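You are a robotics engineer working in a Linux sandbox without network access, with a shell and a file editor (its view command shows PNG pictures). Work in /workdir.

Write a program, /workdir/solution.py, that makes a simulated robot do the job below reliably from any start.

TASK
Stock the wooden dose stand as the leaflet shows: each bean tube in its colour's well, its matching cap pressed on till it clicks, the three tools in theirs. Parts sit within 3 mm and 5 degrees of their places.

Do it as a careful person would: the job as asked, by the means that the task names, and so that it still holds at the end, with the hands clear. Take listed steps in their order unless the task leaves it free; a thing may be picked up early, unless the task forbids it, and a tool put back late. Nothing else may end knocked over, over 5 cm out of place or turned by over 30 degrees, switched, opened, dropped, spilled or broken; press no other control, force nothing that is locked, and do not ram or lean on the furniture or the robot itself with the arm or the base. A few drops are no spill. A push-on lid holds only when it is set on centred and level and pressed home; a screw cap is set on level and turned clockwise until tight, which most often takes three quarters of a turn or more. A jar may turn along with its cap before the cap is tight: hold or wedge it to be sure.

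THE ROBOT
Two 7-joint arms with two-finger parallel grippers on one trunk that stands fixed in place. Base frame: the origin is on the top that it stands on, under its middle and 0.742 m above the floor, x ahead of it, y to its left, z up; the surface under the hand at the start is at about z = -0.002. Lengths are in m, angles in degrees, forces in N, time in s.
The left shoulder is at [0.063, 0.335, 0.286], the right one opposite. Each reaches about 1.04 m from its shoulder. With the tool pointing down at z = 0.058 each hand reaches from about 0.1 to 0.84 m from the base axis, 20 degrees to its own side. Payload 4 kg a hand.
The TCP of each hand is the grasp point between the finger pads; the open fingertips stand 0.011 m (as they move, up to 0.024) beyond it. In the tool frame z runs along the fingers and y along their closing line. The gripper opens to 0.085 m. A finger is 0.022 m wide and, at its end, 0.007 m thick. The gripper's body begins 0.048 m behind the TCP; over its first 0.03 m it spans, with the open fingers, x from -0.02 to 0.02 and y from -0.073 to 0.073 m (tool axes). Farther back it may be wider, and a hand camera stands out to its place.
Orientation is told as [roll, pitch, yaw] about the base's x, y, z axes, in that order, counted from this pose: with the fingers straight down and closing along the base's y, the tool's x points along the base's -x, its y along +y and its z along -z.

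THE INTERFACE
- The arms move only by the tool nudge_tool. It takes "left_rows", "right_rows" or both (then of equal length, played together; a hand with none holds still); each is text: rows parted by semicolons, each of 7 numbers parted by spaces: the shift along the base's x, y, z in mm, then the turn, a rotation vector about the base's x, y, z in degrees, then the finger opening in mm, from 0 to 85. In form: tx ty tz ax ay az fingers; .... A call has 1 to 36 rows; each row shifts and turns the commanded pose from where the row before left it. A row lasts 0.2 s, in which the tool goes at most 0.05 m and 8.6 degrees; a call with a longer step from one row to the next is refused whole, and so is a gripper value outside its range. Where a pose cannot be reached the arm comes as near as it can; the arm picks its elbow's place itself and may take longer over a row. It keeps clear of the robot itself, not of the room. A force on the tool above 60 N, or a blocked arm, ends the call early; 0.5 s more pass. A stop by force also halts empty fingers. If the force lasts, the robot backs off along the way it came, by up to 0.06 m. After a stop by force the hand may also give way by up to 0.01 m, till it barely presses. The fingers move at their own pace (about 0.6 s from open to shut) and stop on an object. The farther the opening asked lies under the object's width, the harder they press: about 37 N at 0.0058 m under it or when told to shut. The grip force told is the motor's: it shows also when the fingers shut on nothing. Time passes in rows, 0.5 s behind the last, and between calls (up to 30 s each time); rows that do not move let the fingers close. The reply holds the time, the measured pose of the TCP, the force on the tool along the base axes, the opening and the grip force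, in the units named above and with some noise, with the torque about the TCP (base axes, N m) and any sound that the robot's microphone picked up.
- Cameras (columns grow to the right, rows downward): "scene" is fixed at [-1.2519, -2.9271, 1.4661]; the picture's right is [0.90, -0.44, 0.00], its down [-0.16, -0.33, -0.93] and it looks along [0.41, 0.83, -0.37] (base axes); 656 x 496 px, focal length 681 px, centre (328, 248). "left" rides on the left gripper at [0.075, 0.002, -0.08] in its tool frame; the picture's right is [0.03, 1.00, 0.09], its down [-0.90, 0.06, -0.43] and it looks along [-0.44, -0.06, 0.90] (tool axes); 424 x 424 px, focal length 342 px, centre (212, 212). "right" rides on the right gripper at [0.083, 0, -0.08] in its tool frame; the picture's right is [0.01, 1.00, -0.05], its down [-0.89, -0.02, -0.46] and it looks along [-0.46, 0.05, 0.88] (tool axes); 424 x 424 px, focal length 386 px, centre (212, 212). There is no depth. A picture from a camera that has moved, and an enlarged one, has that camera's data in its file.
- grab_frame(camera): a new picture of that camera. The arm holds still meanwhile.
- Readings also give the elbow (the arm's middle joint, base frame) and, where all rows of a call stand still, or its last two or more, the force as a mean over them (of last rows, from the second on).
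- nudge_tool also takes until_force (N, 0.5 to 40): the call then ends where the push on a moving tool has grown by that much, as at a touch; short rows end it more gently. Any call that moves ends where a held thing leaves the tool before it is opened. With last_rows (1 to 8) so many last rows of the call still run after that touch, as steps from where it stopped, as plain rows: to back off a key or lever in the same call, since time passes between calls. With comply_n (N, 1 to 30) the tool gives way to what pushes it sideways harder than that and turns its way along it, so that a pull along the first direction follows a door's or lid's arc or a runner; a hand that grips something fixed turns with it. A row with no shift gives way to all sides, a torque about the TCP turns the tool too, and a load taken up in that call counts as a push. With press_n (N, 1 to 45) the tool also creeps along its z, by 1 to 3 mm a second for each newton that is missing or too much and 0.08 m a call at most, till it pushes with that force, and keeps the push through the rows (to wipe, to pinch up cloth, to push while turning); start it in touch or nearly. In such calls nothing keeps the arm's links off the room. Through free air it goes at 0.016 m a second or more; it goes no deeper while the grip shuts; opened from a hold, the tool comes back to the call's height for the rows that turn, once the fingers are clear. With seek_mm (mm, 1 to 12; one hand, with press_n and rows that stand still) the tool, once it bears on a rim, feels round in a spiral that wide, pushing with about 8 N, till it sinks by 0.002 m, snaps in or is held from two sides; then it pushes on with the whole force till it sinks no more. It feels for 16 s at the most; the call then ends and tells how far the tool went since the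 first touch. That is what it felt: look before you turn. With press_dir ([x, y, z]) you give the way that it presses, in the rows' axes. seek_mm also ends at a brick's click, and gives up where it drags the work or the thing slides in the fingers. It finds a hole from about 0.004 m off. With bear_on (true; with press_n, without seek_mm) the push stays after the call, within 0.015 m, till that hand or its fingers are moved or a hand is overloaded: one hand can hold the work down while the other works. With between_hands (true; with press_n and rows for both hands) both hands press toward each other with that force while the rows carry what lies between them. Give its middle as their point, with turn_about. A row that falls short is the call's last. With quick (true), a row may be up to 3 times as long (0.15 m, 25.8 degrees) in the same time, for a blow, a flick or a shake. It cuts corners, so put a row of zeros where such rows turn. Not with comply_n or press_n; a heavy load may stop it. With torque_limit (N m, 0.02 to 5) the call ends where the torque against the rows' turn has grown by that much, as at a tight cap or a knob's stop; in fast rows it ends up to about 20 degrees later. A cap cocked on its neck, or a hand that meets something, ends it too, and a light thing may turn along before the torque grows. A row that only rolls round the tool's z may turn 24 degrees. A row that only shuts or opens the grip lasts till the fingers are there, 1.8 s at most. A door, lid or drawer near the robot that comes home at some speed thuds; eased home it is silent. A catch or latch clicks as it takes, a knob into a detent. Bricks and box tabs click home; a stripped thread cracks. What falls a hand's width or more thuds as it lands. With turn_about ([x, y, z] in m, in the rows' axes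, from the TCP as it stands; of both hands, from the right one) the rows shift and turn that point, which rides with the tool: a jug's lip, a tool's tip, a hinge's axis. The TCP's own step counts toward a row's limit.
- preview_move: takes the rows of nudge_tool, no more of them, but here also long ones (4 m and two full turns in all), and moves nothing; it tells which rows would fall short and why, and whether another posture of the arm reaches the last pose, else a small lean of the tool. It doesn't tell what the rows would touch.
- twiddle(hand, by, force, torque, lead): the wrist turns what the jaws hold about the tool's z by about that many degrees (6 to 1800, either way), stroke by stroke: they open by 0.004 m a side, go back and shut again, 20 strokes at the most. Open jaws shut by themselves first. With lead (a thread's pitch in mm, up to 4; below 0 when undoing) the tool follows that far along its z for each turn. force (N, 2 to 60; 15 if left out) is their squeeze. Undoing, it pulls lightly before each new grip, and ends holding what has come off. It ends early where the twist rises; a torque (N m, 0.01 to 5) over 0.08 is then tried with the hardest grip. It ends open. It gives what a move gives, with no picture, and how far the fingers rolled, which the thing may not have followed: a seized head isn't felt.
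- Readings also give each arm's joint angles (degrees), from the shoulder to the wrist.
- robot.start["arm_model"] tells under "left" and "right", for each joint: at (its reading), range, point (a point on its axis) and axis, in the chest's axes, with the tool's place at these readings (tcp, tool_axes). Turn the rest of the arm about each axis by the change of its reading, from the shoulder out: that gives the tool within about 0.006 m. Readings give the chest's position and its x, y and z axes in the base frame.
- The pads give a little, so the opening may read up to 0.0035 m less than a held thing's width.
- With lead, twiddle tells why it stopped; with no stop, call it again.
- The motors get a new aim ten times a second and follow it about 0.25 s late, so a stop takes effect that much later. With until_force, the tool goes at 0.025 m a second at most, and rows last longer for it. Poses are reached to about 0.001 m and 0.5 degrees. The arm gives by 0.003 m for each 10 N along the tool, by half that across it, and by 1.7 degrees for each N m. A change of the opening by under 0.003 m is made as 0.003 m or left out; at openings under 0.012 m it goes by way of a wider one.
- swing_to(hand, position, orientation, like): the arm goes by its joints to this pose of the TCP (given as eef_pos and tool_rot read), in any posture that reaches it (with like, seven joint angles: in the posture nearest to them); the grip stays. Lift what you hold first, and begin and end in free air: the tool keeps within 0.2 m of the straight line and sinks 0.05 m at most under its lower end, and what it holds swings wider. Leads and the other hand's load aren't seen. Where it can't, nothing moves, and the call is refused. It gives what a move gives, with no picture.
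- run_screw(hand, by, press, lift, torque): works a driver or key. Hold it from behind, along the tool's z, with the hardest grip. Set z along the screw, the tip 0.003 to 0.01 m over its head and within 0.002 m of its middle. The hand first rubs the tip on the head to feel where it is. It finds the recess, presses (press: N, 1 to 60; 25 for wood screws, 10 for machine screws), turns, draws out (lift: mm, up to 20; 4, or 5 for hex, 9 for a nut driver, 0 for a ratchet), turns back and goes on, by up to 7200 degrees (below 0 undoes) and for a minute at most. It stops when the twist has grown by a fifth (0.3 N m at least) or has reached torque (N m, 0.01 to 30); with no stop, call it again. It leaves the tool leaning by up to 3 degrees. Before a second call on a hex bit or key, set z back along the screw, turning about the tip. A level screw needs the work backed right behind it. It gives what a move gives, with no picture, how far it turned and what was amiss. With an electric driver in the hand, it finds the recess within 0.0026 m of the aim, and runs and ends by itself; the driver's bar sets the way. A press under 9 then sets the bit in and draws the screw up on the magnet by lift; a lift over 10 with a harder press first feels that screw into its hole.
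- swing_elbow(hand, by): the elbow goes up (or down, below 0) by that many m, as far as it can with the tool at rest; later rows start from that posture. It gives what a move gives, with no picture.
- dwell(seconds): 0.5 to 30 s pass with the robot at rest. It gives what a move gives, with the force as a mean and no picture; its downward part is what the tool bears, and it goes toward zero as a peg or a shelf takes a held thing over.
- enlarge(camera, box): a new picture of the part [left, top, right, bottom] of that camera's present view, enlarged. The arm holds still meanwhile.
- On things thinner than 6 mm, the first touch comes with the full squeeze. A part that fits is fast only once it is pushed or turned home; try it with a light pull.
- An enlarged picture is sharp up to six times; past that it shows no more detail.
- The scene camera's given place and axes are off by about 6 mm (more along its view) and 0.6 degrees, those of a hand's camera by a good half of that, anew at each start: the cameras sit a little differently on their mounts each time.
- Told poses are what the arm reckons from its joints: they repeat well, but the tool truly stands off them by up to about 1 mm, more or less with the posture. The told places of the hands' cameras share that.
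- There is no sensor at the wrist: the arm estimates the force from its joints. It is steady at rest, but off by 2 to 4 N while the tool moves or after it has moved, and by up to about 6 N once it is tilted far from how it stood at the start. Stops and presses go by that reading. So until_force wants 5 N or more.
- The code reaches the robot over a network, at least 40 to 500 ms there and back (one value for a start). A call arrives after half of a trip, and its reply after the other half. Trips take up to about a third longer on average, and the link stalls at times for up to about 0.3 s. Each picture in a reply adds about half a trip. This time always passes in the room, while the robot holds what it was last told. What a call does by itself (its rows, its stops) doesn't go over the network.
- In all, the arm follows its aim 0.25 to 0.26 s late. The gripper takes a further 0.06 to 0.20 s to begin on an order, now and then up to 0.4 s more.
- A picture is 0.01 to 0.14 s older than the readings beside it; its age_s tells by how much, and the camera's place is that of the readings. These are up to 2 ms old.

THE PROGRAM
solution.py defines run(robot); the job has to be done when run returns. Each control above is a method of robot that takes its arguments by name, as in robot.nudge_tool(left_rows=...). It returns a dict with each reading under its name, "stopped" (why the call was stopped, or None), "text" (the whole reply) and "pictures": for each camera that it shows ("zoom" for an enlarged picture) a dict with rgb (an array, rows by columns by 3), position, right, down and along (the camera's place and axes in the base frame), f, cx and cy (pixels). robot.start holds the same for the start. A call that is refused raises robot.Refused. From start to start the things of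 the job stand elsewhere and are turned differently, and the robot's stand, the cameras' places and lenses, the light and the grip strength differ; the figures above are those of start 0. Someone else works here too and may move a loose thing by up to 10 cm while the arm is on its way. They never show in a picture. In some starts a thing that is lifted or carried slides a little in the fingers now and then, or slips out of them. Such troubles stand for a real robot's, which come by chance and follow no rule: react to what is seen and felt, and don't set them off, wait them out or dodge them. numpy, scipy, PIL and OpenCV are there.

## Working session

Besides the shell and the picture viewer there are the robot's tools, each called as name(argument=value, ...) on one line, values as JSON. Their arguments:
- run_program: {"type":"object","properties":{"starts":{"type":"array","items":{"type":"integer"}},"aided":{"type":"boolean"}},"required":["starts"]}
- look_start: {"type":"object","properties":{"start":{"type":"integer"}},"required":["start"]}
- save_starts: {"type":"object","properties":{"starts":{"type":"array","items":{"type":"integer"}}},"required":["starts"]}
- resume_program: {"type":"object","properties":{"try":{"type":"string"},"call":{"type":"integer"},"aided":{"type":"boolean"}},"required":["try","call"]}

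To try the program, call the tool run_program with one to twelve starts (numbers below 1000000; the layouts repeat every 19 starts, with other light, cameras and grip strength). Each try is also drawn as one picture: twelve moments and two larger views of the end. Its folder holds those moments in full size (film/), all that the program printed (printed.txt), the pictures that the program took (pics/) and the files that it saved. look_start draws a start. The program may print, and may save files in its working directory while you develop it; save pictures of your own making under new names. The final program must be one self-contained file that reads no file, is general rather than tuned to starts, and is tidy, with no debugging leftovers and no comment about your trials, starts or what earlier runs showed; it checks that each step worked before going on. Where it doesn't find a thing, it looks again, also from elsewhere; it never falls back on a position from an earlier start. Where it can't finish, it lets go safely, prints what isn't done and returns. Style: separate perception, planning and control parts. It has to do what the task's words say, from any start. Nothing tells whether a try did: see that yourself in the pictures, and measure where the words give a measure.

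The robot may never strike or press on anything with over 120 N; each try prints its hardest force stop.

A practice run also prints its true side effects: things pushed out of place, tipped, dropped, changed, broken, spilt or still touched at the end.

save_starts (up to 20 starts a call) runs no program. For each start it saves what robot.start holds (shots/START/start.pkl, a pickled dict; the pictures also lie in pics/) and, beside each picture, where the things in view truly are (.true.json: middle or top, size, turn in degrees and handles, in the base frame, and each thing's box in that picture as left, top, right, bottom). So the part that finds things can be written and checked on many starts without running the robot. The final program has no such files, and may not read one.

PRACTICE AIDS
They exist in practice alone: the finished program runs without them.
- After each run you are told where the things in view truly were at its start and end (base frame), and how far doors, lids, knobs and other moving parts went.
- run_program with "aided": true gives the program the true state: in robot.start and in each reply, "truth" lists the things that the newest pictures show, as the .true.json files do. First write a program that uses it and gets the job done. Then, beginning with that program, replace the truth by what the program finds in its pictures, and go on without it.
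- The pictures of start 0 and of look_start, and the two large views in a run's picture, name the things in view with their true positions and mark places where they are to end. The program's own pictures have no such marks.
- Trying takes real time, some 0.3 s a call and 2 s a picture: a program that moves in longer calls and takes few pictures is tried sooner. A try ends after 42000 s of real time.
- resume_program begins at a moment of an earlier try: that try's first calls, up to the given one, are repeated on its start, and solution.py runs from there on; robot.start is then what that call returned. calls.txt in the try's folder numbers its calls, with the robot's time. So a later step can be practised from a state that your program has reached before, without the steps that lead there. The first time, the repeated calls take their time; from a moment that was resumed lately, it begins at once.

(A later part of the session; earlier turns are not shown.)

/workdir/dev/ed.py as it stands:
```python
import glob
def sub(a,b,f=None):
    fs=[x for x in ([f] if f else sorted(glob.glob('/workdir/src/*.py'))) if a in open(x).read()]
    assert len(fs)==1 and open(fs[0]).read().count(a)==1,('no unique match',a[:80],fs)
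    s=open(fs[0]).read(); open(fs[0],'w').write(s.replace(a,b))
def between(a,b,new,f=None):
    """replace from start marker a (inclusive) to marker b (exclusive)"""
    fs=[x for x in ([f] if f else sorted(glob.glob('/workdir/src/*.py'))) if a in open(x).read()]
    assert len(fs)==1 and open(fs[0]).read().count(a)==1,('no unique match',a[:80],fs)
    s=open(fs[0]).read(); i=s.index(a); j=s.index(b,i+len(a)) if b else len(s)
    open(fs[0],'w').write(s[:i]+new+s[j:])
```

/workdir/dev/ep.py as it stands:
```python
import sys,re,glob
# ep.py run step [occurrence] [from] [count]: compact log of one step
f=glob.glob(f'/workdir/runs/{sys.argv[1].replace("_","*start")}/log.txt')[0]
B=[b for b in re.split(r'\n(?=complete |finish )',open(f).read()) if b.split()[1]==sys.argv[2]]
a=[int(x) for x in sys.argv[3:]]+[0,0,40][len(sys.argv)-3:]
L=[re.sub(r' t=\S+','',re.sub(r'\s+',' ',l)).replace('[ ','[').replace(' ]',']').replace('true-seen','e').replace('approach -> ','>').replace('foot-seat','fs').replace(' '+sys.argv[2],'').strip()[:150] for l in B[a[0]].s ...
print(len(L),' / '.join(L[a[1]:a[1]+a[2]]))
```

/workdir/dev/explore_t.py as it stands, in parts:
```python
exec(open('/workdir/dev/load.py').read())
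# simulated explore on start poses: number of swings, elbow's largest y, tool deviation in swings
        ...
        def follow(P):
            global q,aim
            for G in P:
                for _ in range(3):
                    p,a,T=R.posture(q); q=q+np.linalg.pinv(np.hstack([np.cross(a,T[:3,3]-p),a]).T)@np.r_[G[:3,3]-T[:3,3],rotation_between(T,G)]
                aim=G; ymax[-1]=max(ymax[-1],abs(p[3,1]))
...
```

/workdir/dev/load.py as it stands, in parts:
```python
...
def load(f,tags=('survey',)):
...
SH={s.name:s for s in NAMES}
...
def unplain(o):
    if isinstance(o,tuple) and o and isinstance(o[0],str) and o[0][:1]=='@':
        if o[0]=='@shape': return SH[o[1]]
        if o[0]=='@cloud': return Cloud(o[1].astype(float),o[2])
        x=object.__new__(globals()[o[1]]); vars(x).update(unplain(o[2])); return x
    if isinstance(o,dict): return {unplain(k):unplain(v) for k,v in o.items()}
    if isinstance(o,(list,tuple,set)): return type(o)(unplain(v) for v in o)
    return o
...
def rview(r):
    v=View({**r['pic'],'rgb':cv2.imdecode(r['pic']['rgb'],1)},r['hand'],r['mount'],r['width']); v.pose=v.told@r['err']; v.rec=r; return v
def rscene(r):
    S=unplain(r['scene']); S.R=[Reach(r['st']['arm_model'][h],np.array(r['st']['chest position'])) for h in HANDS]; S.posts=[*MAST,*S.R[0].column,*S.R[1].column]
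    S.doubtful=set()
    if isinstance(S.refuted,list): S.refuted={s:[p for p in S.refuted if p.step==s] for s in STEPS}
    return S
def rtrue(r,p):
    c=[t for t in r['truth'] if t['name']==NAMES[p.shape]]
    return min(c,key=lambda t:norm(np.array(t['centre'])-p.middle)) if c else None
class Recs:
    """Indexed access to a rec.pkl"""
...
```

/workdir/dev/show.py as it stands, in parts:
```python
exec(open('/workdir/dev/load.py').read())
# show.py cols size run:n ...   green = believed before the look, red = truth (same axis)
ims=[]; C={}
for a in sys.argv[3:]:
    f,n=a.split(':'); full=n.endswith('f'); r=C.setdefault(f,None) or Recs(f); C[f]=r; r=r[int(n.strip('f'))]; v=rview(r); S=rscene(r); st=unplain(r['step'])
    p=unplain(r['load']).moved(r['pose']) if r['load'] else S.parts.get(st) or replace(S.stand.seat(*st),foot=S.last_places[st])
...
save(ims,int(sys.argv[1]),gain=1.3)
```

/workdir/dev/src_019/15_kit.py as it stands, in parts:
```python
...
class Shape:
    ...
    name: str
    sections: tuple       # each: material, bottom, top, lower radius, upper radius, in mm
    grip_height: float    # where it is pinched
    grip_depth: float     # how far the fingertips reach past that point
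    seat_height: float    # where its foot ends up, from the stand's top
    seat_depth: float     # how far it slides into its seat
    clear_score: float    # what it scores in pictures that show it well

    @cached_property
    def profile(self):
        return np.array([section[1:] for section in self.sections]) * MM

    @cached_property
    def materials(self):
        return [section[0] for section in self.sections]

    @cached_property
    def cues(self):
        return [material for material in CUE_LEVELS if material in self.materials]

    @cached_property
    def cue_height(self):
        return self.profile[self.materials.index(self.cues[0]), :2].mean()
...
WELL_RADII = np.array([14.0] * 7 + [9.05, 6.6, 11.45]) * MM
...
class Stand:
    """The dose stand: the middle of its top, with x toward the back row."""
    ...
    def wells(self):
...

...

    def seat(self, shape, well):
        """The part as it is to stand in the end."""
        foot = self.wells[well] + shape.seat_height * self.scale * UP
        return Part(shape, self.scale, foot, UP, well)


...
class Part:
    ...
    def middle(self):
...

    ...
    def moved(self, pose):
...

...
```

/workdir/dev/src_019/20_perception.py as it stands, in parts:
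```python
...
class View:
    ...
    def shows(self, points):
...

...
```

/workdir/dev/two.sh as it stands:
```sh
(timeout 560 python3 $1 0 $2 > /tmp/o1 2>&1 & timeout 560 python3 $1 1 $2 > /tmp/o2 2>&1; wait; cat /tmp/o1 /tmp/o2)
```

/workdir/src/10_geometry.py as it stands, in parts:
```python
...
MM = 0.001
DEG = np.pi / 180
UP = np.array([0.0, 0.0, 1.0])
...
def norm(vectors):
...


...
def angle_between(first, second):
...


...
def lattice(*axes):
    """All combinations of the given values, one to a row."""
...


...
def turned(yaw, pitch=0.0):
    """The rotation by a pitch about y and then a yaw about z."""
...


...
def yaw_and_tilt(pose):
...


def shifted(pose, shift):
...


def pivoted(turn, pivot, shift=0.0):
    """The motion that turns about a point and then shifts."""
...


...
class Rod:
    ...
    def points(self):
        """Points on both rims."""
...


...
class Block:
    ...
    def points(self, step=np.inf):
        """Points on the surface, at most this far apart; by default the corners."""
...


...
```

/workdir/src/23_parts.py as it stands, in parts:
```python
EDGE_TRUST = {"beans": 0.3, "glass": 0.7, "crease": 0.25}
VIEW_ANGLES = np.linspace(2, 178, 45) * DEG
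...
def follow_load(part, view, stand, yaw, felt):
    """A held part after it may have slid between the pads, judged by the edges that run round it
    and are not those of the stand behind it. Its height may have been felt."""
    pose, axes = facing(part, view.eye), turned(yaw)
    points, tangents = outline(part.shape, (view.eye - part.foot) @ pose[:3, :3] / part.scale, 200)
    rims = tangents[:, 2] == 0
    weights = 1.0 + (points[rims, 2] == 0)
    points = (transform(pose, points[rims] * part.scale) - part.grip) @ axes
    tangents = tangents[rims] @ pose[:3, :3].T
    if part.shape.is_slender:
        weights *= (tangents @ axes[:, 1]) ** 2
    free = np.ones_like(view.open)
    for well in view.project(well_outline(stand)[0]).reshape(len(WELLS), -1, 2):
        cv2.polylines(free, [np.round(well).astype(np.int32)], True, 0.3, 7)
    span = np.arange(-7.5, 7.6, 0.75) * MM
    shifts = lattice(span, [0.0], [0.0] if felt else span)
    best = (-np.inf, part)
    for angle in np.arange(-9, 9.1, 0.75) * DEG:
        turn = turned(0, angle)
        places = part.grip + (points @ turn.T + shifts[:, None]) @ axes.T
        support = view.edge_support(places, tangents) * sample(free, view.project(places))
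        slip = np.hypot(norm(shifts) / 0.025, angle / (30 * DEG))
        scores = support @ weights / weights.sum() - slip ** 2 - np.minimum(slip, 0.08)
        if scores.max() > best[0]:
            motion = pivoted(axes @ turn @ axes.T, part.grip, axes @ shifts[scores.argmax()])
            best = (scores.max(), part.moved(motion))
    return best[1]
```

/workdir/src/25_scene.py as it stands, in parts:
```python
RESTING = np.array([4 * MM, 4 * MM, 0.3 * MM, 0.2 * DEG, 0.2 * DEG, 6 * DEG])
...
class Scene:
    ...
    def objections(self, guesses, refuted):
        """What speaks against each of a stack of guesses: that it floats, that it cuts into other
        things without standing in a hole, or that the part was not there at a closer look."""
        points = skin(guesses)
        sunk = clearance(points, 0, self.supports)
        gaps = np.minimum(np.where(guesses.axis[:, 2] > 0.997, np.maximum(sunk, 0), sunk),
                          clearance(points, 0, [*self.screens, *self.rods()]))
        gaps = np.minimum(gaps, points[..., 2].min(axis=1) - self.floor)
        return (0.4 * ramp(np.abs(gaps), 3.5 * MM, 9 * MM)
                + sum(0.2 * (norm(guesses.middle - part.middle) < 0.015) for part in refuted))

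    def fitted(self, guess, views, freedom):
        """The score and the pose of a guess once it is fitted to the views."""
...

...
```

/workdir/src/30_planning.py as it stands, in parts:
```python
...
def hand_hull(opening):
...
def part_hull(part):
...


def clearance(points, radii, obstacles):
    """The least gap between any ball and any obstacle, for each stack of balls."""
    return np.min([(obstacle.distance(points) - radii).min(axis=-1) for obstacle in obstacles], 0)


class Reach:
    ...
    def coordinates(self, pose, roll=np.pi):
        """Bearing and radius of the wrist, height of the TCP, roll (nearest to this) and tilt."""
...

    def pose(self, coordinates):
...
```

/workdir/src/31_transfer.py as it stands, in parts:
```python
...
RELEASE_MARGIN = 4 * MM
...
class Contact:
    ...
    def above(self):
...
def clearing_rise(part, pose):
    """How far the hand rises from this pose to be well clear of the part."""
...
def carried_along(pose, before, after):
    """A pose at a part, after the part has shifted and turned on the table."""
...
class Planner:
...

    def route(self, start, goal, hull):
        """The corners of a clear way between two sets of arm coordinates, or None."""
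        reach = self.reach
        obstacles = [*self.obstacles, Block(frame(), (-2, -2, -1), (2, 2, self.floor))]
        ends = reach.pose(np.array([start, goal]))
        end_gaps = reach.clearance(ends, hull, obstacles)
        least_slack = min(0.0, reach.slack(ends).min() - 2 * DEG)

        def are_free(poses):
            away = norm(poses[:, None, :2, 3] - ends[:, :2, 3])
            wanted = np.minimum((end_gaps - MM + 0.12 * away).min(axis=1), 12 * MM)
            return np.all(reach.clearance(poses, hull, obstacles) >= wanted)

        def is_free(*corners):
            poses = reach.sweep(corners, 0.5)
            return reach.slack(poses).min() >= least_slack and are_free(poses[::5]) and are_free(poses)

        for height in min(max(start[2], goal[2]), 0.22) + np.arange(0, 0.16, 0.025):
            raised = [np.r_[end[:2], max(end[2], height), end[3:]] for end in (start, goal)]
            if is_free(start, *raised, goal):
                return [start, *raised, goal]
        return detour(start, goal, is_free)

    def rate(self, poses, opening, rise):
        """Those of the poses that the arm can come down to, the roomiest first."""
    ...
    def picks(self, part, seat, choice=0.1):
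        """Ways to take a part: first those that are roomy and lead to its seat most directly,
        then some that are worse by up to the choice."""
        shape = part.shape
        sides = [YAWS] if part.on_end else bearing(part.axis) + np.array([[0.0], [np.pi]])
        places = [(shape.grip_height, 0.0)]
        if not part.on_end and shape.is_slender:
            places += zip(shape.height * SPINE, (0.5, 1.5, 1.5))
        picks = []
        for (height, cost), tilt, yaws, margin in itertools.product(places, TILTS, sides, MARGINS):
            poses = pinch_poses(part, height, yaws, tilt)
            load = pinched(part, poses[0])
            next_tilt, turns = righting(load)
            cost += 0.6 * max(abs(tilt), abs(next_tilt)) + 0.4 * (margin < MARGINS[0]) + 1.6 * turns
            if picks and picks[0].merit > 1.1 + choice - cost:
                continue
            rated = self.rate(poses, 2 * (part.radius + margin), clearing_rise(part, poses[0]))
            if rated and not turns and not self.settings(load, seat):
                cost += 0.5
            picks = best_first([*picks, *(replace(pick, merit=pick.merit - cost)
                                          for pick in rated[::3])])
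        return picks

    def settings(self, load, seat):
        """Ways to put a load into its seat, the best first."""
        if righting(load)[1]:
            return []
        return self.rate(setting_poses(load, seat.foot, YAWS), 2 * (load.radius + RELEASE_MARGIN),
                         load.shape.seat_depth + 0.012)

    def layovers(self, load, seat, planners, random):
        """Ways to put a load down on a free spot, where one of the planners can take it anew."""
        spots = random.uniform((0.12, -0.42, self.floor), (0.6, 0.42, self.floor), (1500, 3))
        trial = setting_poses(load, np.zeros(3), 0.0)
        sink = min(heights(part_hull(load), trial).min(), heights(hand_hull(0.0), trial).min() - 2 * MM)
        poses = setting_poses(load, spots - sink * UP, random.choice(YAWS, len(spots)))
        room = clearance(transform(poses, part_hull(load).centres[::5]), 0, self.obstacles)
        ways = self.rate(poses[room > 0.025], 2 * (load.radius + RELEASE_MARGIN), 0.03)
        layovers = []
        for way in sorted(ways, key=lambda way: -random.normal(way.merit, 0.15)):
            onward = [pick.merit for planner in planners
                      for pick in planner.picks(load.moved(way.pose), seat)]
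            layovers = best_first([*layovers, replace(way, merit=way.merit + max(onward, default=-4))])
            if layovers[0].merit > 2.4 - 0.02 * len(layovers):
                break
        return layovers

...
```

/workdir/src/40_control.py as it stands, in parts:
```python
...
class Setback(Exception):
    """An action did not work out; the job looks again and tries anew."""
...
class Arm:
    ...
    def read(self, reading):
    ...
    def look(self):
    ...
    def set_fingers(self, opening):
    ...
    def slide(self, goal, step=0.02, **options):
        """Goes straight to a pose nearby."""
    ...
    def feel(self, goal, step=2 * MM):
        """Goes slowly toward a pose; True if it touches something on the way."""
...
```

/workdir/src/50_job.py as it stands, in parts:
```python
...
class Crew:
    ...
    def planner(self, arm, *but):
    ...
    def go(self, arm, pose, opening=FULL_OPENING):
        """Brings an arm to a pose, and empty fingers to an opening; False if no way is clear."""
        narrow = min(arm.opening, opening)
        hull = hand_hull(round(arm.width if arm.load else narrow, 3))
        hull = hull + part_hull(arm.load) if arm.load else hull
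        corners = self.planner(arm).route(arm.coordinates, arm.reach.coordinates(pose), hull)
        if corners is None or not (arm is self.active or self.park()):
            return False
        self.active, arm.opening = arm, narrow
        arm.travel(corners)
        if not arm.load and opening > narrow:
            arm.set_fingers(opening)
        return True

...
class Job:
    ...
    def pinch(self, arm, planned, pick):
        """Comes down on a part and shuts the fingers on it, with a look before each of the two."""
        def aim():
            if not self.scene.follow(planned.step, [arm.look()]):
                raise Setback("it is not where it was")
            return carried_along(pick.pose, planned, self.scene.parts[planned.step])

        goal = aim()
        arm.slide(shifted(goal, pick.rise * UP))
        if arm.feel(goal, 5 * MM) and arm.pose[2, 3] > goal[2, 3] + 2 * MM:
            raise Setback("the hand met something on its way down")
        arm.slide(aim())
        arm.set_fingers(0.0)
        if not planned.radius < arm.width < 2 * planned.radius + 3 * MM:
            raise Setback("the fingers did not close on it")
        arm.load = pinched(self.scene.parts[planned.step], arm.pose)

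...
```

```bash
cd /workdir && cat > /tmp/x.py <<'E'
exec(open('/workdir/dev/load.py').read())
import re
for run in '019_49 019_50 019_51 019_52 019_53 019_54'.split():
    R=Recs(run); s=open(glob.glob(f"runs/{run.replace('_','*start')}/log.txt")[0]).read(); seen=set()
    for m in re.finditer(r'examine (\w+) v(\d+)-(\d+) True \S+ \S+@\[(.*?)\].*tilt (\d+)',s):
        if not 70<int(m[5])<110 or (m[1],m[4][:5]) in seen: continue
        seen.add((m[1],m[4][:5])); a,b=int(m[2]),int(m[3])
        if b+1>=len(R): continue
        V=[rview(r) for r in R[a:b+1]]; S=rscene(R[b+1]); st=(SH[m[1][:-1]],int(m[1][-1])); p=S.parts[st]; t=rtrue(R[b],p)
        F=RESTING.copy(); F[2]=2*MM; o=[]
        for f in (RESTING,F):
            sc,q=S.fitted(p,V,f); o.append(f"{sc:.2f} {((t['centre']-q.middle)/MM).round(1)}")
        print(run,m[1],p.middle.round(2)[:2],*o,'h %.1f'%((t['centre'][2]-S.floor)/MM))
E
python3 /tmp/x.py
```

```text
019_49 tube4 [ 0.37 -0.07] 0.93 [-0.2 -0.1  0.1] 0.93 [-0.2 -0.1  0.2] h 56.2
019_49 cap3 [ 0.19 -0.19] 1.05 [ 0.5 -1.3  2.2] 1.05 [ 0.5 -1.3  2.4] h 17.2
019_49 brush8 [0.5  0.28] 1.57 [0.3 0.3 0.1] 1.57 [0.3 0.3 0.1] h 31.2
019_49 brush8 [ 0.39 -0.22] 1.39 [-0.7 -0.6  1.5] 1.39 [-0.7 -0.6  1.6] h 7.2
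019_50 tube0 [0.35 0.06] 1.03 [0.3 0.2 1. ] 1.03 [0.3 0.2 1.1] h 13.9
019_50 tube2 [0.4  0.06] 1.12 [-0.2  0.7  0.8] 1.12 [-0.2  0.7  0.9] h 13.9
019_50 tube4 [ 0.37 -0.04] 0.96 [ 0.8 -0.2  1. ] 0.95 [ 0.8 -0.2  1. ] h 13.9
019_50 tube0 [0.36 0.06] 0.37 [ 1.  -8.5  0.6] 0.37 [ 1.  -8.5  0.5] h 13.9
019_50 tube0 [0.36 0.07] 1.10 [ 0.6 -0.1 -0.1] 1.10 [ 0.6 -0.1 -0.1] h 12.9
019_50 tube0 [0.36 0.07] 1.07 [0.4 0.  0.1] 1.07 [0.4 0.  0. ] h 12.9
019_50 tube0 [ 0.2  -0.24] 0.88 [-0.  -1.5  0.8] 0.87 [ 0.  -1.4  0.9] h 12.9
019_50 tube0 [ 0.11 -0.17] 0.95 [ 0.7 -0.5  1. ] 0.94 [ 0.7 -0.5  1.1] h 12.9
019_50 tube4 [ 0.41 -0.39] 0.85 [-0.4  0.7  1.4] 0.85 [-0.4  0.7  1.5] h 13.9
019_50 tube4 [0.09 0.14] 0.89 [ 1.3 -0.4  0.1] 0.89 [ 1.3 -0.4  0.1] h 12.9
019_51 tube2 [0.42 0.16] 1.00 [-0.2 -0.8 -0.1] 1.00 [-0.2 -0.8 -0.1] h 25.0
019_51 tube2 [ 0.43 -0.16] 1.03 [ 0.1 -1.1  1.1] 1.03 [ 0.1 -1.1  1.1] h 14.0
019_51 tube3 [0.29 0.08] 0.84 [-0.9 -0.9  1.7] 0.84 [-0.9 -0.9  1.8] h 55.0
019_51 tube3 [ 0.14 -0.12] 0.73 [ 0.2 -0.2  0.9] 0.73 [ 0.1 -0.2  1. ] h 13.0
019_51 tube4 [ 0.12 -0.01] 0.73 [ 1.2 -0.9  1.7] 0.74 [ 1.2 -0.9  1.8] h 14.0
019_51 tube4 [0.09 0.12] 0.84 [ 0.  -0.8  1.4] 0.84 [ 0.  -0.8  1.4] h 14.0
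019_51 tube6 [0.64 0.25] 1.18 [-0.5  0.5  0.6] 1.18 [-0.6  0.5  0.8] h 14.0
019_51 tube6 [0.64 0.25] 1.21 [-0.3  0.3  0.5] 1.21 [-0.4  0.3  0.6] h 14.0
019_51 tube6 [ 0.14 -0.11] 0.99 [-0.5 -0.9  0.4] 0.98 [-0.5 -0.9  0.5] h 13.0
019_51 tube6 [ 0.14 -0.11] 1.02 [-0.7 -0.9  1.6] 1.02 [-0.7 -0.9  1.7] h 14.0
019_52 tube1 [ 0.19 -0.44] 1.17 [-0.8  0.1  1.7] 1.17 [-0.7  0.2  1.8] h 14.4
019_54 tube4 [ 0.4  -0.14] 0.99 [ 1.1 -0.4 -0.2] 0.99 [ 1.1 -0.4 -0.2] h 13.9
019_54 tube4 [ 0.33 -0.27] 0.87 [ 1.  -0.6 -0. ] 0.87 [ 0.9 -0.6 -0. ] h 13.9
```

```bash
cd /workdir && python3 dev/show.py 4 380 019_52:23f 019_52:24f 019_52:25f 019_52:26f 019_52:27f 019_52:28f 019_52:29f 019_52:30f; python3 - <<'E'
exec(open('/workdir/dev/load.py').read())
R=Recs('019_52')
for n in range(23,30):
    r=R[n]
    if r['load']: p=unplain(r['load']).moved(r['pose']); t=rtrue(r,p); print(n,r['pose'][:3,3].round(3),np.round(np.array(yaw_and_tilt(r['pose']))/DEG),((t['centre']-p.middle)@r['pose'][:3,:3]/MM).round(1),t['tilt'])
E
```

```text
24 [0.412 0.012 0.146] [-270.   -0.] [-6.8  4.  21.9] 11
25 [0.224 0.018 0.283] [-18. -12.] [-4.2  3.5 24.8] 21
26 [ 0.273 -0.168  0.283] [ 54. -12.] [-3.5  3.8 24.7] 21
27 [ 0.364 -0.047  0.334] [-198.   24.] [-4.3  4.1 24.7] 16
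28 [0.386 0.122 0.285] [-90. -12.] [-3.9  4.  24.6] 22
```

View /workdir/dev/s.png

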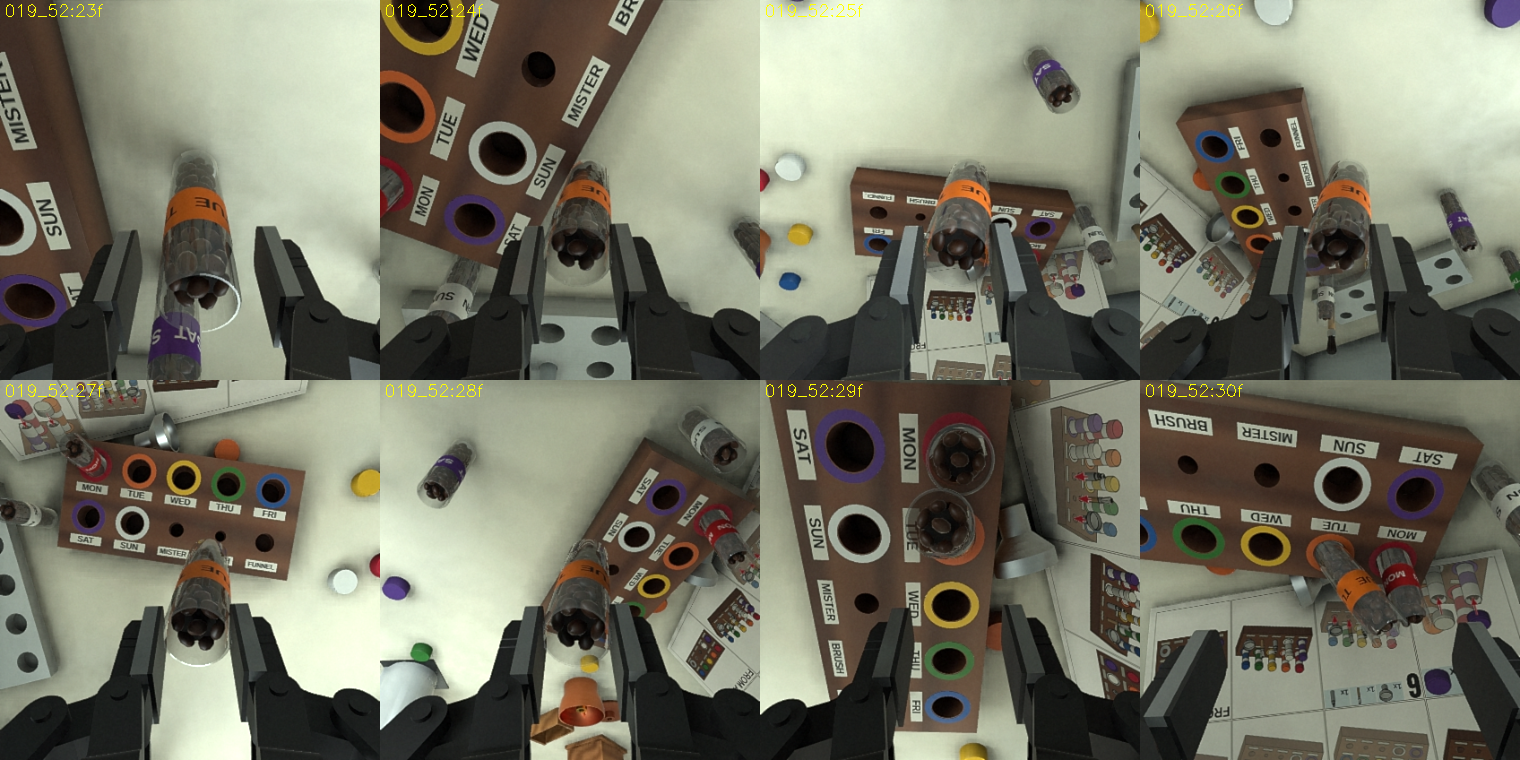

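```bash
cd /workdir && cat /tmp/rs.txt
cat > dev/mksights.py <<'E'
exec(open('/workdir/dev/load.py').read())
out=[]
for f in sorted(glob.glob('/workdir/runs/0*/rec.pkl')):
    run=f.split('/')[-2].replace('start','')
    if run<'016': continue
    R=Recs(run)
    for n,(o,tag,st) in enumerate(R.I):
        if not tag.endswith('insert'): continue
        r=R[n]
        if not r['load']: continue
        try: p=unplain(r['load']).moved(r['pose']); t=rtrue(r,p); S=unplain(r['scene'])
        except Exception as e: continue
        if t is None: continue
        out.append(dict(name=f'{run}:{n}',r={k:r[k] for k in ('pic','hand','mount','width','err','pose','load')},stand=(S.stand.pose,S.stand.scale),t=t))
        e=(t['centre']-p.middle)@turned(yaw_and_tilt(r['pose'])[0])/MM
        if norm(e)>3.5: print(run,n,p.shape.name,e.round(1),t['tilt'],'%.0f'%(yaw_and_tilt(r['pose'])[1]/DEG),end=' | ')
pickle.dump(out,open('/workdir/dev/sights.pkl','wb')); print(len(out))
E
python3 dev/mksights.py
```

```text
016_20 78 funnel [-5.7  0.2  0.2] 0 0 | 016_20 83 brush [-1.4  0.2  5.7] 6 -6 | 016_20 84 brush [1.3 0.  5.8] 11 -12 | 016_21 114 mister [-0.   0.1  3.8] 4 -5 | 016_21 115 mister [0.7 0.5 6.8] 9 -10 | 016_21 442 mister [-0.8  0.  -8. ] 76 0 | 016_21 443 mister [-0.7  0.  -8.1] 76 0 | 016_21 444 mister [-0.8  0.  -8.1] 76 0 | 016_33 91 funnel [-5.8  0.7  1.1] 0 0 | 016_33 140 brush [-1.3  1.4  3.1] 5 4 | 016_33 145 mister [ 1.6  0.2 -9.5] 1 -4 | 018_46 850 brush [ 1.6 -0.2  5.3] 0 44 | 018_46 851 brush [2.9 0.2 6.9] 3 41 | 018_46 912 mister [ 1.5 -0.   6.2] 1 45 | 018_46 913 mister [ 0.9 -0.1  4.7] 0 46 | 018_46 1422 cap [ -11.4   64.9 -112.3] 126 24 | 018_46 1423 cap [-20.1  61.6 -85.5] 126 32 | 018_46 1424 cap [-16.6  59.3 -85. ] 126 32 | 018_46 1425 cap [-13.5  60.7 -84.3] 126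 32 | 018_46 1426 cap [-17.3  63.6 -84. ] 126 32 | 018_46 1427 cap [-19.2  62.3 -84.7] 126 32 | 018_46 1428 cap [-15.1  61.7 -84.2] 126 32 | 018_46 1429 cap [-19.1  61.6 -84.6] 126 32 | 018_46 1474 cap [ 2.3  0.9 10. ] 125 24 | 018_46 1475 cap [ 7.3  1.  12.1] 121 28 | 018_46 1476 cap [ 5.2  1.2 11.6] 120 30 | 018_46 1477 cap [ 1.8  1.2 12.3] 120 30 | 018_46 1478 cap [ 2.6  1.1 13.1] 120 30 | 018_46 1479 cap [ 2.4  1.  12.5] 119 30 | 018_46 1480 cap [ 1.3  1.4 12.7] 120 30 | 018_46 1481 cap [ 1.5  0.9 13. ] 119 30 | 018_47 307 mister [-4.4 -0.2  0.5] 2 -41 | 018_48 218 brush [-7.4  0.3 -0.1] 10 -43 | 018_48 219 brush [-8.4  0.   3.9] 12 -43 | 018_48 220 brush [-10.9   0.9   3.4] 14 -43 | 018_48 221 brush [-13.3   0.2   3.7] 26 -39 | 019_49 157 cap [ 41.  -37.9 -21.8] 0 -24 | 019_50 100 tube [ 1.1 -0.2  4.3] 0 54 | 019_50 104 tube [ 0.8 -0.2 -6.7] 0 0 | 019_51 104 tube [ 0.9 -0.9  3.6] 0 54 | 019_52 24 tube [  6.9   4.  -21.9] 11 -0 | 019_52 25 tube [  9.1   3.5 -23.5] 21 -12 | 019_52 26 tube [  8.5   3.9 -23.5] 21 -12 | 019_52 27 tube [ -6.1   4.1 -24.4] 16 24 | 019_52 28 tube [  8.9   4.  -23.2] 22 -12 | 019_53 100 mister [ 4.   0.2 -1.1] 3 -3 | 019_54 32 tube [-0.2 -0.8 -3.6] 0 -12 | 019_54 98 cap [-1.1  0.3  3.8] 0 -0 | 493
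```

```bash
cd /workdir && cat > /tmp/e.py <<'E'
exec(open('/workdir/dev/ed.py').read())
sub('''    @cached_property
    def is_slender(self):''','''    @cached_property
    def slip_room(self):
        """How far it can slide down between the pads before it drops."""
        return self.height - self.grip_height + self.grip_depth

    @cached_property
    def is_slender(self):''')
sub('''    span = np.arange(-7.5, 7.6, 0.75) * MM
    shifts = lattice(span, [0.0], [0.0] if felt else span)
''','''    drops = [0.0] if felt else np.arange(7.5 * MM, -part.shape.slip_room, -0.75 * MM)
    shifts = lattice(np.arange(-7.5, 7.6, 0.75) * MM, [0.0], drops)
''')
sub('''np.arange(-9, 9.1, 0.75) * DEG:''','''np.arange(-12, 12.1, 0.75) * DEG:''')
sub('''- slip ** 2 - np.minimum(slip, 0.08)''','''- np.interp(slip, *SLIP_DOUBT)''')
sub('''EDGE_TRUST = ''','''# How much better a held part has to match, by the size of a slip, for that slip to be believed.
SLIP_DOUBT = ((0, 0.08, 0.2, 0.3, 1.5), (0, 0.085, 0.12, 0.17, 0.3))
EDGE_TRUST = ''')
E
python3 /tmp/e.py; cat > dev/slide_t.py <<'E'
exec(open('/workdir/dev/load.py').read())
import collections
D=pickle.load(open('/workdir/dev/sights.pkl','rb')); rng=np.random.default_rng(1); C=collections.defaultdict(list); t0=time.time()
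if len(sys.argv)>2: exec(sys.argv[2])
for d in D[int(sys.argv[1])::2]:
    r=d['r']; v=rview(r); p=unplain(r['load']).moved(r['pose']); yaw=yaw_and_tilt(r['pose'])[0]; A=turned(yaw); t=d['t']; st=Stand(*d['stand'])
    if t['tilt']>30 or norm(t['centre']-p.middle)>0.04: continue
    q=follow_load(p,v,st,yaw,False); e0,e1=[(t['centre']-x.middle)@A/MM for x in (p,q)]
    if norm(e1)>4.5 or norm(e0)>7 or norm(e1)>norm(e0)+1.5: print(d['name'],p.shape.name,e0.round(1),'->',e1.round(1),t['tilt'],'%.0f'%(angle_between(q.axis,UP)/DEG))
    if norm(e1)<2.5 and abs(yaw_and_tilt(r['pose'])[1])<0.3:
        dz=rng.uniform(0.25,0.75)*p.shape.slip_room; b=q.moved(pivoted(A@turned(0,rng.normal(0,4*DEG))@A.T,q.grip,dz*UP))
        k=follow_load(b,v,st,yaw,False); C[p.shape.name].append((norm(k.foot-q.foot)<2.5*MM,norm(k.foot-b.foot)<2*MM))
print({k:(len(x),np.mean(x,0).round(2)) for k,x in C.items()},time.time()-t0)
E
sleep 200; cat /tmp/rs.txt
```

```text
(no output)
```

```bash
cd /workdir && sleep 120; cat /tmp/rs.txt; sh dev/two.sh dev/slide_t.py
```

```text
208 brush lie on [ 0.39 -0.    0.05] yaw -101 stand 0
[(('brush', 'NONE'), 1), (('brush', 'drag'), 1), (('brush', 'pick'), 10), (('cap', 'drag'), 8), (('cap', 'pick'), 90), (('funnel', 'drag'), 4), (('funnel', 'pick'), 9), (('mister', 'pick'), 12), (('tube', 'drag'), 6), (('tube', 'pick'), 68)]
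29 brush lie  [0.54 0.24 0.01] yaw 30 leaflet 9
161 mister lie  [0.3  0.16 0.  ] yaw 178 stand 1
169 brush lie  [0.38 0.06 0.  ] yaw 82 stand 1
175 cap lie on [0.29 0.1  0.05] yaw -137 stand 0
305 cap lie on [0.33 0.08 0.06] yaw -113 Rod 0
[(('brush', 'NONE'), 2), (('brush', 'pick'), 11), (('cap', 'NONE'), 2), (('cap', 'drag'), 10), (('cap', 'pick'), 78), (('funnel', 'drag'), 1), (('funnel', 'pick'), 8), (('mister', 'NONE'), 1), (('mister', 'drag'), 1), (('mister', 'pick'), 14), (('tube', 'drag'), 9), (('tube', 'pick'), 78)]
016_20:84 brush [1.3 0.  5.8] -> [-0.   0.   5.8] 11 2
018_45:348 mister [-1.3 -1.  -0.4] -> [ 6.6 -1.   1.8] 2 6
018_46:851 brush [2.9 0.2 6.9] -> [0.2 0.2 6.1] 3 3
018_46:913 mister [ 0.9 -0.1  4.7] -> [ 0.9 -0.1  4.7] 0 0
018_48:106 tube [-0.2  0.2 -1.5] -> [-6.1  0.2 -2.4] 0 5
018_48:218 brush [-7.4  0.3 -0.1] -> [-5.   0.3 -0.1] 10 2
018_48:220 brush [-10.9   0.9   3.4] -> [-14.    0.9   0.3] 14 3
019_49:185 mister [ 1.8 -0.8  1. ] -> [-2.7 -0.8  4. ] 1 0
019_52:25 tube [  9.1   3.5 -23.5] -> [ 10.    3.5 -24. ] 21 12
019_52:27 tube [ -6.1   4.1 -24.4] -> [ -6.1   4.1 -24.4] 16 22
019_52:48 tube [ 1.   0.1 -0.8] -> [-2.9  0.1 -0.1] 4 2
019_54:52 tube [-0.7  0.8 -1.3] -> [-3.3  0.8  0.2] 1 1
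{'tube': (28, array([0.61, 0.  ])), 'cap': (37, array([0.68, 0.03])), 'brush': (14, array([0.21, 0.  ])), 'funnel': (28, array([0.89, 0.  ])), 'mister': (16, array([0.31, 0.  ]))} 154.25696229934692
016_20:83 brush [-1.4  0.2  5.7] -> [-0.5  0.2  7.2] 6 5
016_21:115 mister [0.7 0.5 6.8] -> [-4.6  0.5  5.2] 9 7
016_33:145 mister [ 1.6  0.2 -9.5] -> [-1.1  0.2  1. ] 1 2
018_45:345 mister [-1.2 -1.3  0.8] -> [ 5.5 -1.3  2.2] 0 4
018_45:347 mister [-1.7 -0.6  0.4] -> [ 7.  -0.6  2.6] 1 6
018_46:850 brush [ 1.6 -0.2  5.3] -> [ 1.2 -0.2  5.3] 0 1
018_46:912 mister [ 1.5 -0.   6.2] -> [ 2.1 -0.   6.2] 1 1
018_48:219 brush [-8.4  0.   3.9] -> [-8.8  0.   0.1] 12 3
018_48:221 brush [-13.3   0.2   3.7] -> [-22.2   0.2   1.5] 26 4
019_51:54 tube [-0.4 -0.4  0.3] -> [-2.4 -0.4  1.1] 0 1
019_51:162 tube [ 0.6 -0.4  0.1] -> [ 2.2 -0.4 -3. ] 0 4
019_52:24 tube [  6.9   4.  -21.9] -> [  4.1   4.  -24.9] 11 2
019_52:26 tube [  8.5   3.9 -23.5] -> [  8.5   3.9 -23.5] 21 14
019_52:28 tube [  8.9   4.  -23.2] -> [  8.9   4.  -23.2] 22 14
{'tube': (25, array([0.52, 0.  ])), 'cap': (34, array([0.76, 0.  ])), 'funnel': (30, array([0.9, 0. ])), 'mister': (18, array([0.22, 0.06])), 'brush': (13, array([0.08, 0.  ]))} 155.70864343643188
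```

```bash
cd /workdir && cat > /tmp/e.py <<'E'
exec(open('/workdir/dev/ed.py').read())
sub('''    drops = [0.0] if felt else np.arange(7.5 * MM, -part.shape.slip_room, -0.75 * MM)
    shifts = lattice(np.arange(-7.5, 7.6, 0.75) * MM, [0.0], drops)
''','''    span = np.arange(-7.5, 7.6, 0.75) * MM
    shifts = lattice(span, [0.0], [0.0] if felt else span)
''')
sub('''np.arange(-12, 12.1, 0.75) * DEG:''','''np.arange(-9, 9.1, 0.75) * DEG:''')
sub('''- np.interp(slip, *SLIP_DOUBT)''','''- slip ** 2 - np.minimum(slip, 0.08)''')
between('# How much better a held part','EDGE_TRUST = ','')
E
python3 /tmp/e.py; python3 dev/ep.py 019_50 tube0 0 0 75; echo; python3 dev/ep.py 019_51 tube3 0 0 45
```

```text
119 complete / fetch / >left [-228. -0.] m1.23 o0.044 / follow v18-18 True 1.14 moved [0.5 -0.3 0.] e [0.8 -0.7 -0.4] tilt 0 / follow v19-19 True 1.10 moved [0. -0.1 0.1] e [0.7 -0.6 -0.4] tilt 0 / insert / DEVDROP@[0.321 0.089 0.148] ax[0.01 0. 1.] / red tube: dev drop / search / follow tube2 v20-23 False -0.00 moved [0. 0. 0.] e [11.7 -32.5 -35.4] tilt 90 / follow tube4 v20-23 False 0.00 moved [0. 0. 0.] e [-9.7 41.5 -35.3] tilt 90 / find v20-23 0.92@[0.353 0.058 0.005] ax[0.05 -1. 0.01] e [0.3 0.1 0.8] tilt 90 5s / examine v24-27 True 0.99@[0.353 0.058 0.005] ax[0.05 -1. 0.] e [0.3 0.2 1.] tilt 90 / examine tube2 v28-31 True 1.03 tube2@[0.402 0.061 0.005] ax[0.52 -0.85 0.] e [-0.2 0.7 0.9] tilt 90 / examine tube2 v32-35 True 1.03 tube2@[0.402 0.061 0.005] ax[0.52 -0.86 0.] e [-0.1 0.7 0.8] tilt 90 / examine tube4 v36-39 True 0.92 tube4@[0.372 -0.036 0.005] ax[-0.5 -0.86 0.] e [0.8 -0.2 1.1] tilt 90 / examine tube4 v40-43 True 0.85 tube4@[0.373 -0.036 0.005] ax[-0.52 -0.85 0.01] e [0.5 0.1 1.2] tilt 90 / fetch / > / fetch -> False / make_room / > / fetch tube2 / >left [-239.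 -0.] m-1.77 o0.034 / follow tube2 v44-44 True 1.12 moved [0.1 -0.1 -0.] e [-0.2 0.9 0.9] tilt 90 [0.521 -0.853 0.003] / follow tube2 v45-45 False 0.00 moved [0. 0. 0.] e [-0.2 0.9 0.9] tilt 90 [0.521 -0.853 0.003] / red tube: it is not where it was / examine v46-49 True 0.99@[0.353 0.058 0.005] ax[0.05 -1. 0.] e [0.4 0.3 1.] tilt 90 / examine tube2 v50-53 True 1.00 tube2@[0.402 0.061 0.006] ax[0.52 -0.85 0.] e [-0.1 0.8 0.4] tilt 90 / fetch / > / fetch -> False / make_room / > / fetch tube2 / >right [-59. 36.] m-0.74 o0.044 / follow tube2 v54-54 True 0.99 moved [0.1 0.4 -0.1] e [-0.2 0.4 0.4] tilt 90 [0.519 -0.855 0.002] / follow tube2 v55-55 True 0.66 moved [0.1 -0.3 -0.1] e [-0.3 0.7 0.5] tilt 90 [0.52 -0.854 0.002] / lay_over / >right [6. -54.] m2.38 o0.034 / feel True off [0.2 0.5 15.6] / examine tube2 v56-59 True 1.31 tube2@[0.582 0.289 0.041] ax[0. 0. 1.] e [0.2 -1. -0.2] tilt 0 / fetch / > / fetch -> False / make_room / >left [-177. 12.] m1.74 o0.000 stroke [0.018 0.001 0.] / feel True off [0.6 -0.2 9.6] / examine v60-63 True 0.98@[0.361 0.057 0.005] ax[0.05 -1. 0.01] e [0.3 0.6 0.9] tilt 90 / fetch / > / fetch -> False / make_room / >left [-87. -0.] m2.24 o0.000 stroke [-0.001 0.015 0.] / feel True off [-0.8 -0.7 9.5] / examine v64-67 True 1.06@[0.359 0.072 0.005] ax[0.05 -1. 0.] e [0.5 -0.1 -0.1] tilt 90 / fetch / >left [-87. -0.] m-2.79 o0.044 / follow v68-68 True 1.11 moved [0.5 -0.2 -0.] e [0.1 0.1 -0.1] tilt 90 [0.058 -0.998 0.003] / follow v69-69 False 0.00 moved [0. 0. 0.] e [0.1 0.1 -0.1] tilt 90 [0.058 -0.998 0.003] / red tube: it is not where it was / examine v70-73 True 1.03@[0.36 0.072 0.005] ax[0.05 -1. 0.] e [0.4 -0. 0.] tilt 90 / fetch / >left [-87. -0.] m-2.80 o0.044 / follow v74-74 True 1.09 moved [0.5 -0.4 0.] e [-0.1 0.3 0.] tilt 90 [0.056 -0.998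 0.004] / follow v75-75 False 0.00 moved [0. 0. 0.] e [-0.1 0.3 0.] tilt 90 [0.056 -0.998 0.004] / red tube: it is not where it was / examine v76-79 True 1.01@[0.36 0.072 0.005] ax[0.05 -1. 0.01] e [0.5 0. 0.1] tilt 90 / fetch / >left [-87. -0.] m-2.85 o0.044 / follow v80-80 True 1.05 moved [0.3 -0.2 0.] e [0.2 0.3 0.] tilt 90 [0.055 -0.998 0.005] / follow v81-81 False 0.00 moved [0. 0. 0.] e [0.2 0.3 0.] tilt 90 [0.055 -0.998 0.005] / red tube: it is not where it was / examine v82-85 True 1.00@[0.36 0.072 0.005] ax[0.05 -1. 0.01] e [0.4 -0. 0.2] tilt 90 / fetch

35 complete / fetch / >right [-24. -0.] m1.28 o0.045 / follow v56-56 True 1.00 moved [-0.4 0.7 -0.] e [0.1 -0. 0.] tilt 0 / follow v57-57 True 1.09 moved [0.1 -0. 0.] e [0. 0. 0.] tilt 0 / insert / TEXT ['heard: thud'] F [0.2, 0.4, 0.9] / DEVDROP@[0.307 -0.008 0.178] ax[0. 0. 1.] / green tube: dev drop / search / stand v58-61 True moved 1.6 / find v58-61 0.60@[0.295 0.077 0.05] ax[0.36 0.93 0.01] e [-0.8 -1. 1.5] tilt 90 9s / examine v62-65 True 0.80@[0.295 0.077 0.05] ax[0.36 0.93 0.01] e [-0.9 -0.9 1.5] tilt 90 / fetch / >right [-111. 12.] m-3.05 o0.045 / follow v66-66 True 0.83 moved [0.4 0.2 -0.1] e [-1.3 -1.2 1.7] tilt 90 [0.367 0.93 0.007] / follow v67-67 True 0.46 moved [-0.1 0. -0.2] e [-1.2 -1.2 1.9] tilt 90 [0.366 0.931 0.008] / insert / > / lay_over / >right [-6. 12.] m1.38 o0.035 / feel True off [-0.8 -0.3 13.1] / examine v68-71 True 0.69@[0.142 -0.121 0.009] ax[-0.99 0.11 0.01] e [0.2 -0.3 0.6] tilt 90 / fetch / >right [-6. -36.] m0.15 o0.045 / follow v72-72 True 0.84 moved [0.6 0.3 -0.] e [-0.4 -0.6 0.6] tilt 90 [-0.995 0.101 0.005] / follow v73-73 True 1.04 moved [3. -0.2 0.2] e [-3.4 -0.4 0.5] tilt 90 [-0.995 0.099 0.004] / insert / >right [-42. 54.] m1.20 o0.035 / sight v74 e [0.1 -1.3 3.2] tilt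 1 fs [0.2 1. 39.8] / >right [-42. 54.] m1.20 o0.035 / feel True off [-0.1 0. 4.6] / follow v75-75 False 0.38 moved [0. 0. 0.] e [0.6 -0.7 -0.] tilt 0 / green tube: it is not seen in its seat / examine v76-79 True 0.81@[0.344 -0.071 0.06] ax[-0. -0. 1.] e [-0.2 0.1 0.3] tilt 0
```

```bash
cd /workdir && python3 dev/ep.py 019_50 cap5 0 0 22; echo; python3 dev/ep.py 019_52 cap1 0 0 16; echo;  python3 dev/ep.py 019_52 tube5 0 0 50
```

```text
74 complete / fetch / >left [-210. -0.] m1.23 o0.051 / follow v230-230 True 1.13 moved [-1.3 0.3 -0.] e [1.3 -0.4 0.7] tilt 0 / follow v231-231 True 1.11 moved [0. -0. -0.] e [1.3 -0.4 0.8] tilt 0 / insert / DEVDROP@[0.243 0.062 0.134] ax[0. 0.01 1.] / purple cap: dev drop / search / find v232-235 0.91@[0.271 0.025 0.04] ax[0. 0. 1.] e [-0. 0.1 -0.3] tilt 180 0s / examine v236-239 True 0.93@[0.27 0.026 0.04] ax[-0. 0. -1.] e [1. -1.3 -0.5] tilt 180 / fetch / > / fetch -> False / make_room / > / make_room -> False / purple cap: there is no way to take it / examine v240-243 True 0.94@[0.271 0.025 0.04] ax[-0. -0. -1.] e [0.1 0.4 -0.3] tilt 180 / fetch / > / fetch -> False

69 complete / fetch / > / fetch -> False / make_room / > / make_room -> False / orange cap: there is no way to take it / examine v66-69 True 0.90@[0.505 -0.14 0.006] ax[0.06 -0.04 1.] e [0.3 0.5 -0.1] tilt 0 / fetch / >right [-30. -0.] m0.13 o0.052 / follow v70-70 False 0.07 moved [0. 0. 0.] e [0.3 0.5 -0.1] tilt 0 / orange cap: it is not where it was / examine v71-74 True 1.03@[0.505 -0.14 0.006] ax[-0. 0. 1.] e [-0.4 0.6 0.5] tilt 0 / fetch / >

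44 complete / fetch / >right [-96. -0.] m1.29 o0.046 / follow v115-115 True 1.13 moved [0.2 0.8 -0.] e [0. -0.5 -0.1] tilt 0 / follow v116-116 True 1.27 moved [-0.2 0.1 -0.] e [0.2 -0.6 -0.1] tilt 0 / insert / DEVDROP@[0.484 0.054 0.102] ax[0. -0.01 1.] / purple tube: dev drop / search / follow funnel9 v117-120 False 0.33 moved [0. 0. 0.] e [57.5 -107.7 -6.3] tilt 70 / find v117-120 0.46@[0.501 0.032 0.099] ax[-0.23 0.27 -0.94] e [-5.2 5.8 -18.8] tilt 27 8s / examine v121-124 True 0.61@[0.502 0.031 0.097] ax[-0.25 0.36 -0.9] e [-6. 7. -17.3] tilt 27 / examine funnel9 v125-128 False 0.37 / fetch / >right [-55. -12.] m-0.93 o0.046 / follow v129-129 False 0.36 moved [0. 0. 0.] e [-6. 7. -17.3] tilt 27 [-0.251 0.358 -0.899] / purple tube: it is not where it was / examine v130-133 False 0.56 / search / find v134-137 0.34@[0.497 0.038 0.08] ax[0.28 -0.36 0.89] e [-1. -0. -0.4] tilt 27 9s / find v134-137 0.45 funnel9@[0.517 0.179 0.077] ax[0.03 0.41 0.91] e [36.1 -235.9 -61.3] tilt 70 11s / tour / find v138-147 0.43@[0.496 0.039 0.081] ax[0.29 -0.42 0.86] e [-0.5 -1.1 -1.1] tilt 27 14s / find v138-147 0.58 funnel9@[0.368 -0.137 0.058] ax[-0.84 0.44 0.33] e [184.9 79.5 -42.] tilt 70 15s / find v148-151 0.56@[0.497 0.038 0.08] ax[0.28 -0.37 0.89] e [-0.9 0.1 -0.3] tilt 27 12s / examine v152-155 False 0.58 / find v148-151 0.35@[0.502 0.031 0.097] ax[-0.26 0.35 -0.9] e [-6. 7. -17.3] tilt 27 13s / find v156-159 0.46@[0.495 0.084 0.09] ax[-0.32 -0.42 -0.85] e [1.4 -46.3 -9.8] tilt 27 7s / examine v160-163 False 0.57 / find v156-159 0.37@[0.478 0.024 0.091] ax[-0. 0.48 -0.88] e [18.4 13.7 -10.9] tilt 27 6s / find v164-167 0.10@[0.404 -0.144 0.117] ax[0.4 -0.24 -0.89] e [30.8 -28.6 -55.3] tilt 0 3s / follow funnel9 v168-171 False 0.15 moved [0. 0. 0.] e [184.9 79.5 -42.] tilt 70 [-0.836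 0.438 0.332] / find v168-171 0.14@[0.164 -0.093 0.03] ax[0.86 0.07 0.5] e [271.4 -79.8 32.2] tilt 0 4s / find v172-175 0.00@[0.484 0.054 0.062] ax[0. 0. 1.] e [11.8 -16. 17.8] tilt 27 1s / find v176-179 0.00@[0.484 0.054 0.062] ax[0. 0. 1.] e [11.8 -16. 17.8] tilt 27 1s / find v180-183 0.00@[0.484 0.054 0.062] ax[0. 0. 1.] e [11.8 -16. 17.8] tilt 27 2s / find v184-187 0.00@[0.484 0.054 0.062] ax[0. 0. 1.] e [11.8 -16. 17.8] tilt 27 2s / find v188-191 0.06@[0.093 -0.024 0.107] ax[0.75 -0.55 -0.37] e [342.2 -149.3 -44.7] tilt 0 5s / find v192-195 0.56@[0.161 -0.139 0.029] ax[0.65 -0.66 0.39] e [274.2 -34.3 32.7] tilt 0 4s / examine v196-199 False 0.00 / find v192-195 0.28@[0.173 -0.149 0.036] ax[0.61 -0.69 0.39] e [262.2 -24.2 26.2] tilt 0 3s / find v200-201 0.00@[0.484 0.054 0.062] ax[0. 0. 1.] e [11.8 -16. 17.8] tilt 27 0s / find v202-205 0.00@[0.484 0.054 0.062] ax[0. 0. 1.] e [11.8 -16. 17.8] tilt 27 1s / search -> False
```

```bash
cd /workdir && cat > /tmp/e.py <<'E'
exec(open('/workdir/dev/ed.py').read())
# wells as holes
sub('''        sunk = clearance(points, 0, self.supports)
''','''        sunk = clearance(points[..., None, :], 0, self.supports)
        sunk = np.maximum(sunk, np.minimum(self.stand.bore_room(points), 0)).min(axis=-1)
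''')
sub('''    def seat(self, shape, well):''','''    def bore_room(self, points):
        """How far inside the bore of a well each point is, as seen from above."""
        return (WELL_RADII * self.scale - norm(points[..., None, :2] - self.wells[:, :2])).max(axis=-1)

    def seat(self, shape, well):''')
# looks before the pinch
between('''        """Comes down on a part and shuts the fingers on it, with a look''','''        arm.set_fingers(0.0)
        if not planned.radius''','''        """Comes down on a part and shuts the fingers on it, guided by the hand's camera."""
        def aim():
            view, part = arm.look(), self.scene.parts[planned.step]
            if view.shows(part.middle) and not self.scene.follow(part.step, [view]):
                raise Setback("it is not where it was")
            return carried_along(pick.pose, planned, self.scene.parts[part.step])

        goal = aim()
        arm.slide(shifted(goal, pick.rise * UP))
        if arm.feel(goal, 5 * MM) and arm.pose[2, 3] > goal[2, 3] + 2 * MM:
            raise Setback("the hand met something on its way down")
        arm.slide(aim() if planned.on_end else goal)
''')
# headroom for slides
sub('''    def route(self, start, goal, hull):''','''    def route(self, start, goal, hulls):''')
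sub('''        end_gaps = reach.clearance(ends, hull, obstacles)
''','''        end_gaps = [reach.clearance(ends, hull, obstacles) for hull in hulls]
''')
sub('''            wanted = np.minimum((end_gaps - MM + 0.12 * away).min(axis=1), 12 * MM)
            return np.all(reach.clearance(poses, hull, obstacles) >= wanted)
''','''            wanted = (np.minimum((gaps - MM + 0.12 * away).min(axis=1), 12 * MM) for gaps in end_gaps)
            return all(np.all(reach.clearance(poses, hull, obstacles) >= least)
                       for hull, least in zip(hulls, wanted))
''')
sub('''def clearance(points, radii, obstacles):''','''def loaded_hulls(opening, load):
    """The hand with its load, and the load as far down between the pads as it may slide."""
    slid = replace(load, foot=load.foot + load.shape.slip_room * UP)
    return [hand_hull(round(opening, 3)) + part_hull(load), part_hull(slid)]


def clearance(points, radii, obstacles):''')
sub('''        hull = hand_hull(round(arm.width if arm.load else narrow, 3))
        hull = hull + part_hull(arm.load) if arm.load else hull
        corners = self.planner(arm).route(arm.coordinates, arm.reach.coordinates(pose), hull)
''','''        hulls = loaded_hulls(arm.width, arm.load) if arm.load else [hand_hull(round(narrow, 3))]
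        corners = self.planner(arm).route(arm.coordinates, arm.reach.coordinates(pose), hulls)
''')
sub('''            rated = self.rate(poses, 2 * (part.radius + margin), clearing_rise(part, poses[0]))
''','''            rise = clearing_rise(part, poses[0])
            rated = self.rate(poses, 2 * (part.radius + margin), rise)
''')
sub('''load.shape.seat_depth + 0.012)''','''load.shape.seat_depth + load.shape.slip_room + 0.008)''')
sub('''2 * (load.radius + RELEASE_MARGIN), 0.03)''','''2 * (load.radius + RELEASE_MARGIN), 0.05)''')
sub('''            rise = clearing_rise(part, poses[0])
            rated = self.rate(poses, 2 * (part.radius + margin), rise)
''','''            rated = self.rate(poses, 2 * (part.radius + margin), clearing_rise(part, poses[0]))
''')
E
python3 /tmp/e.py; python3 dev/show.py 4 380 019_50:236f 019_50:237f 019_52:121f 019_52:123f
```

```text
(no output)
```

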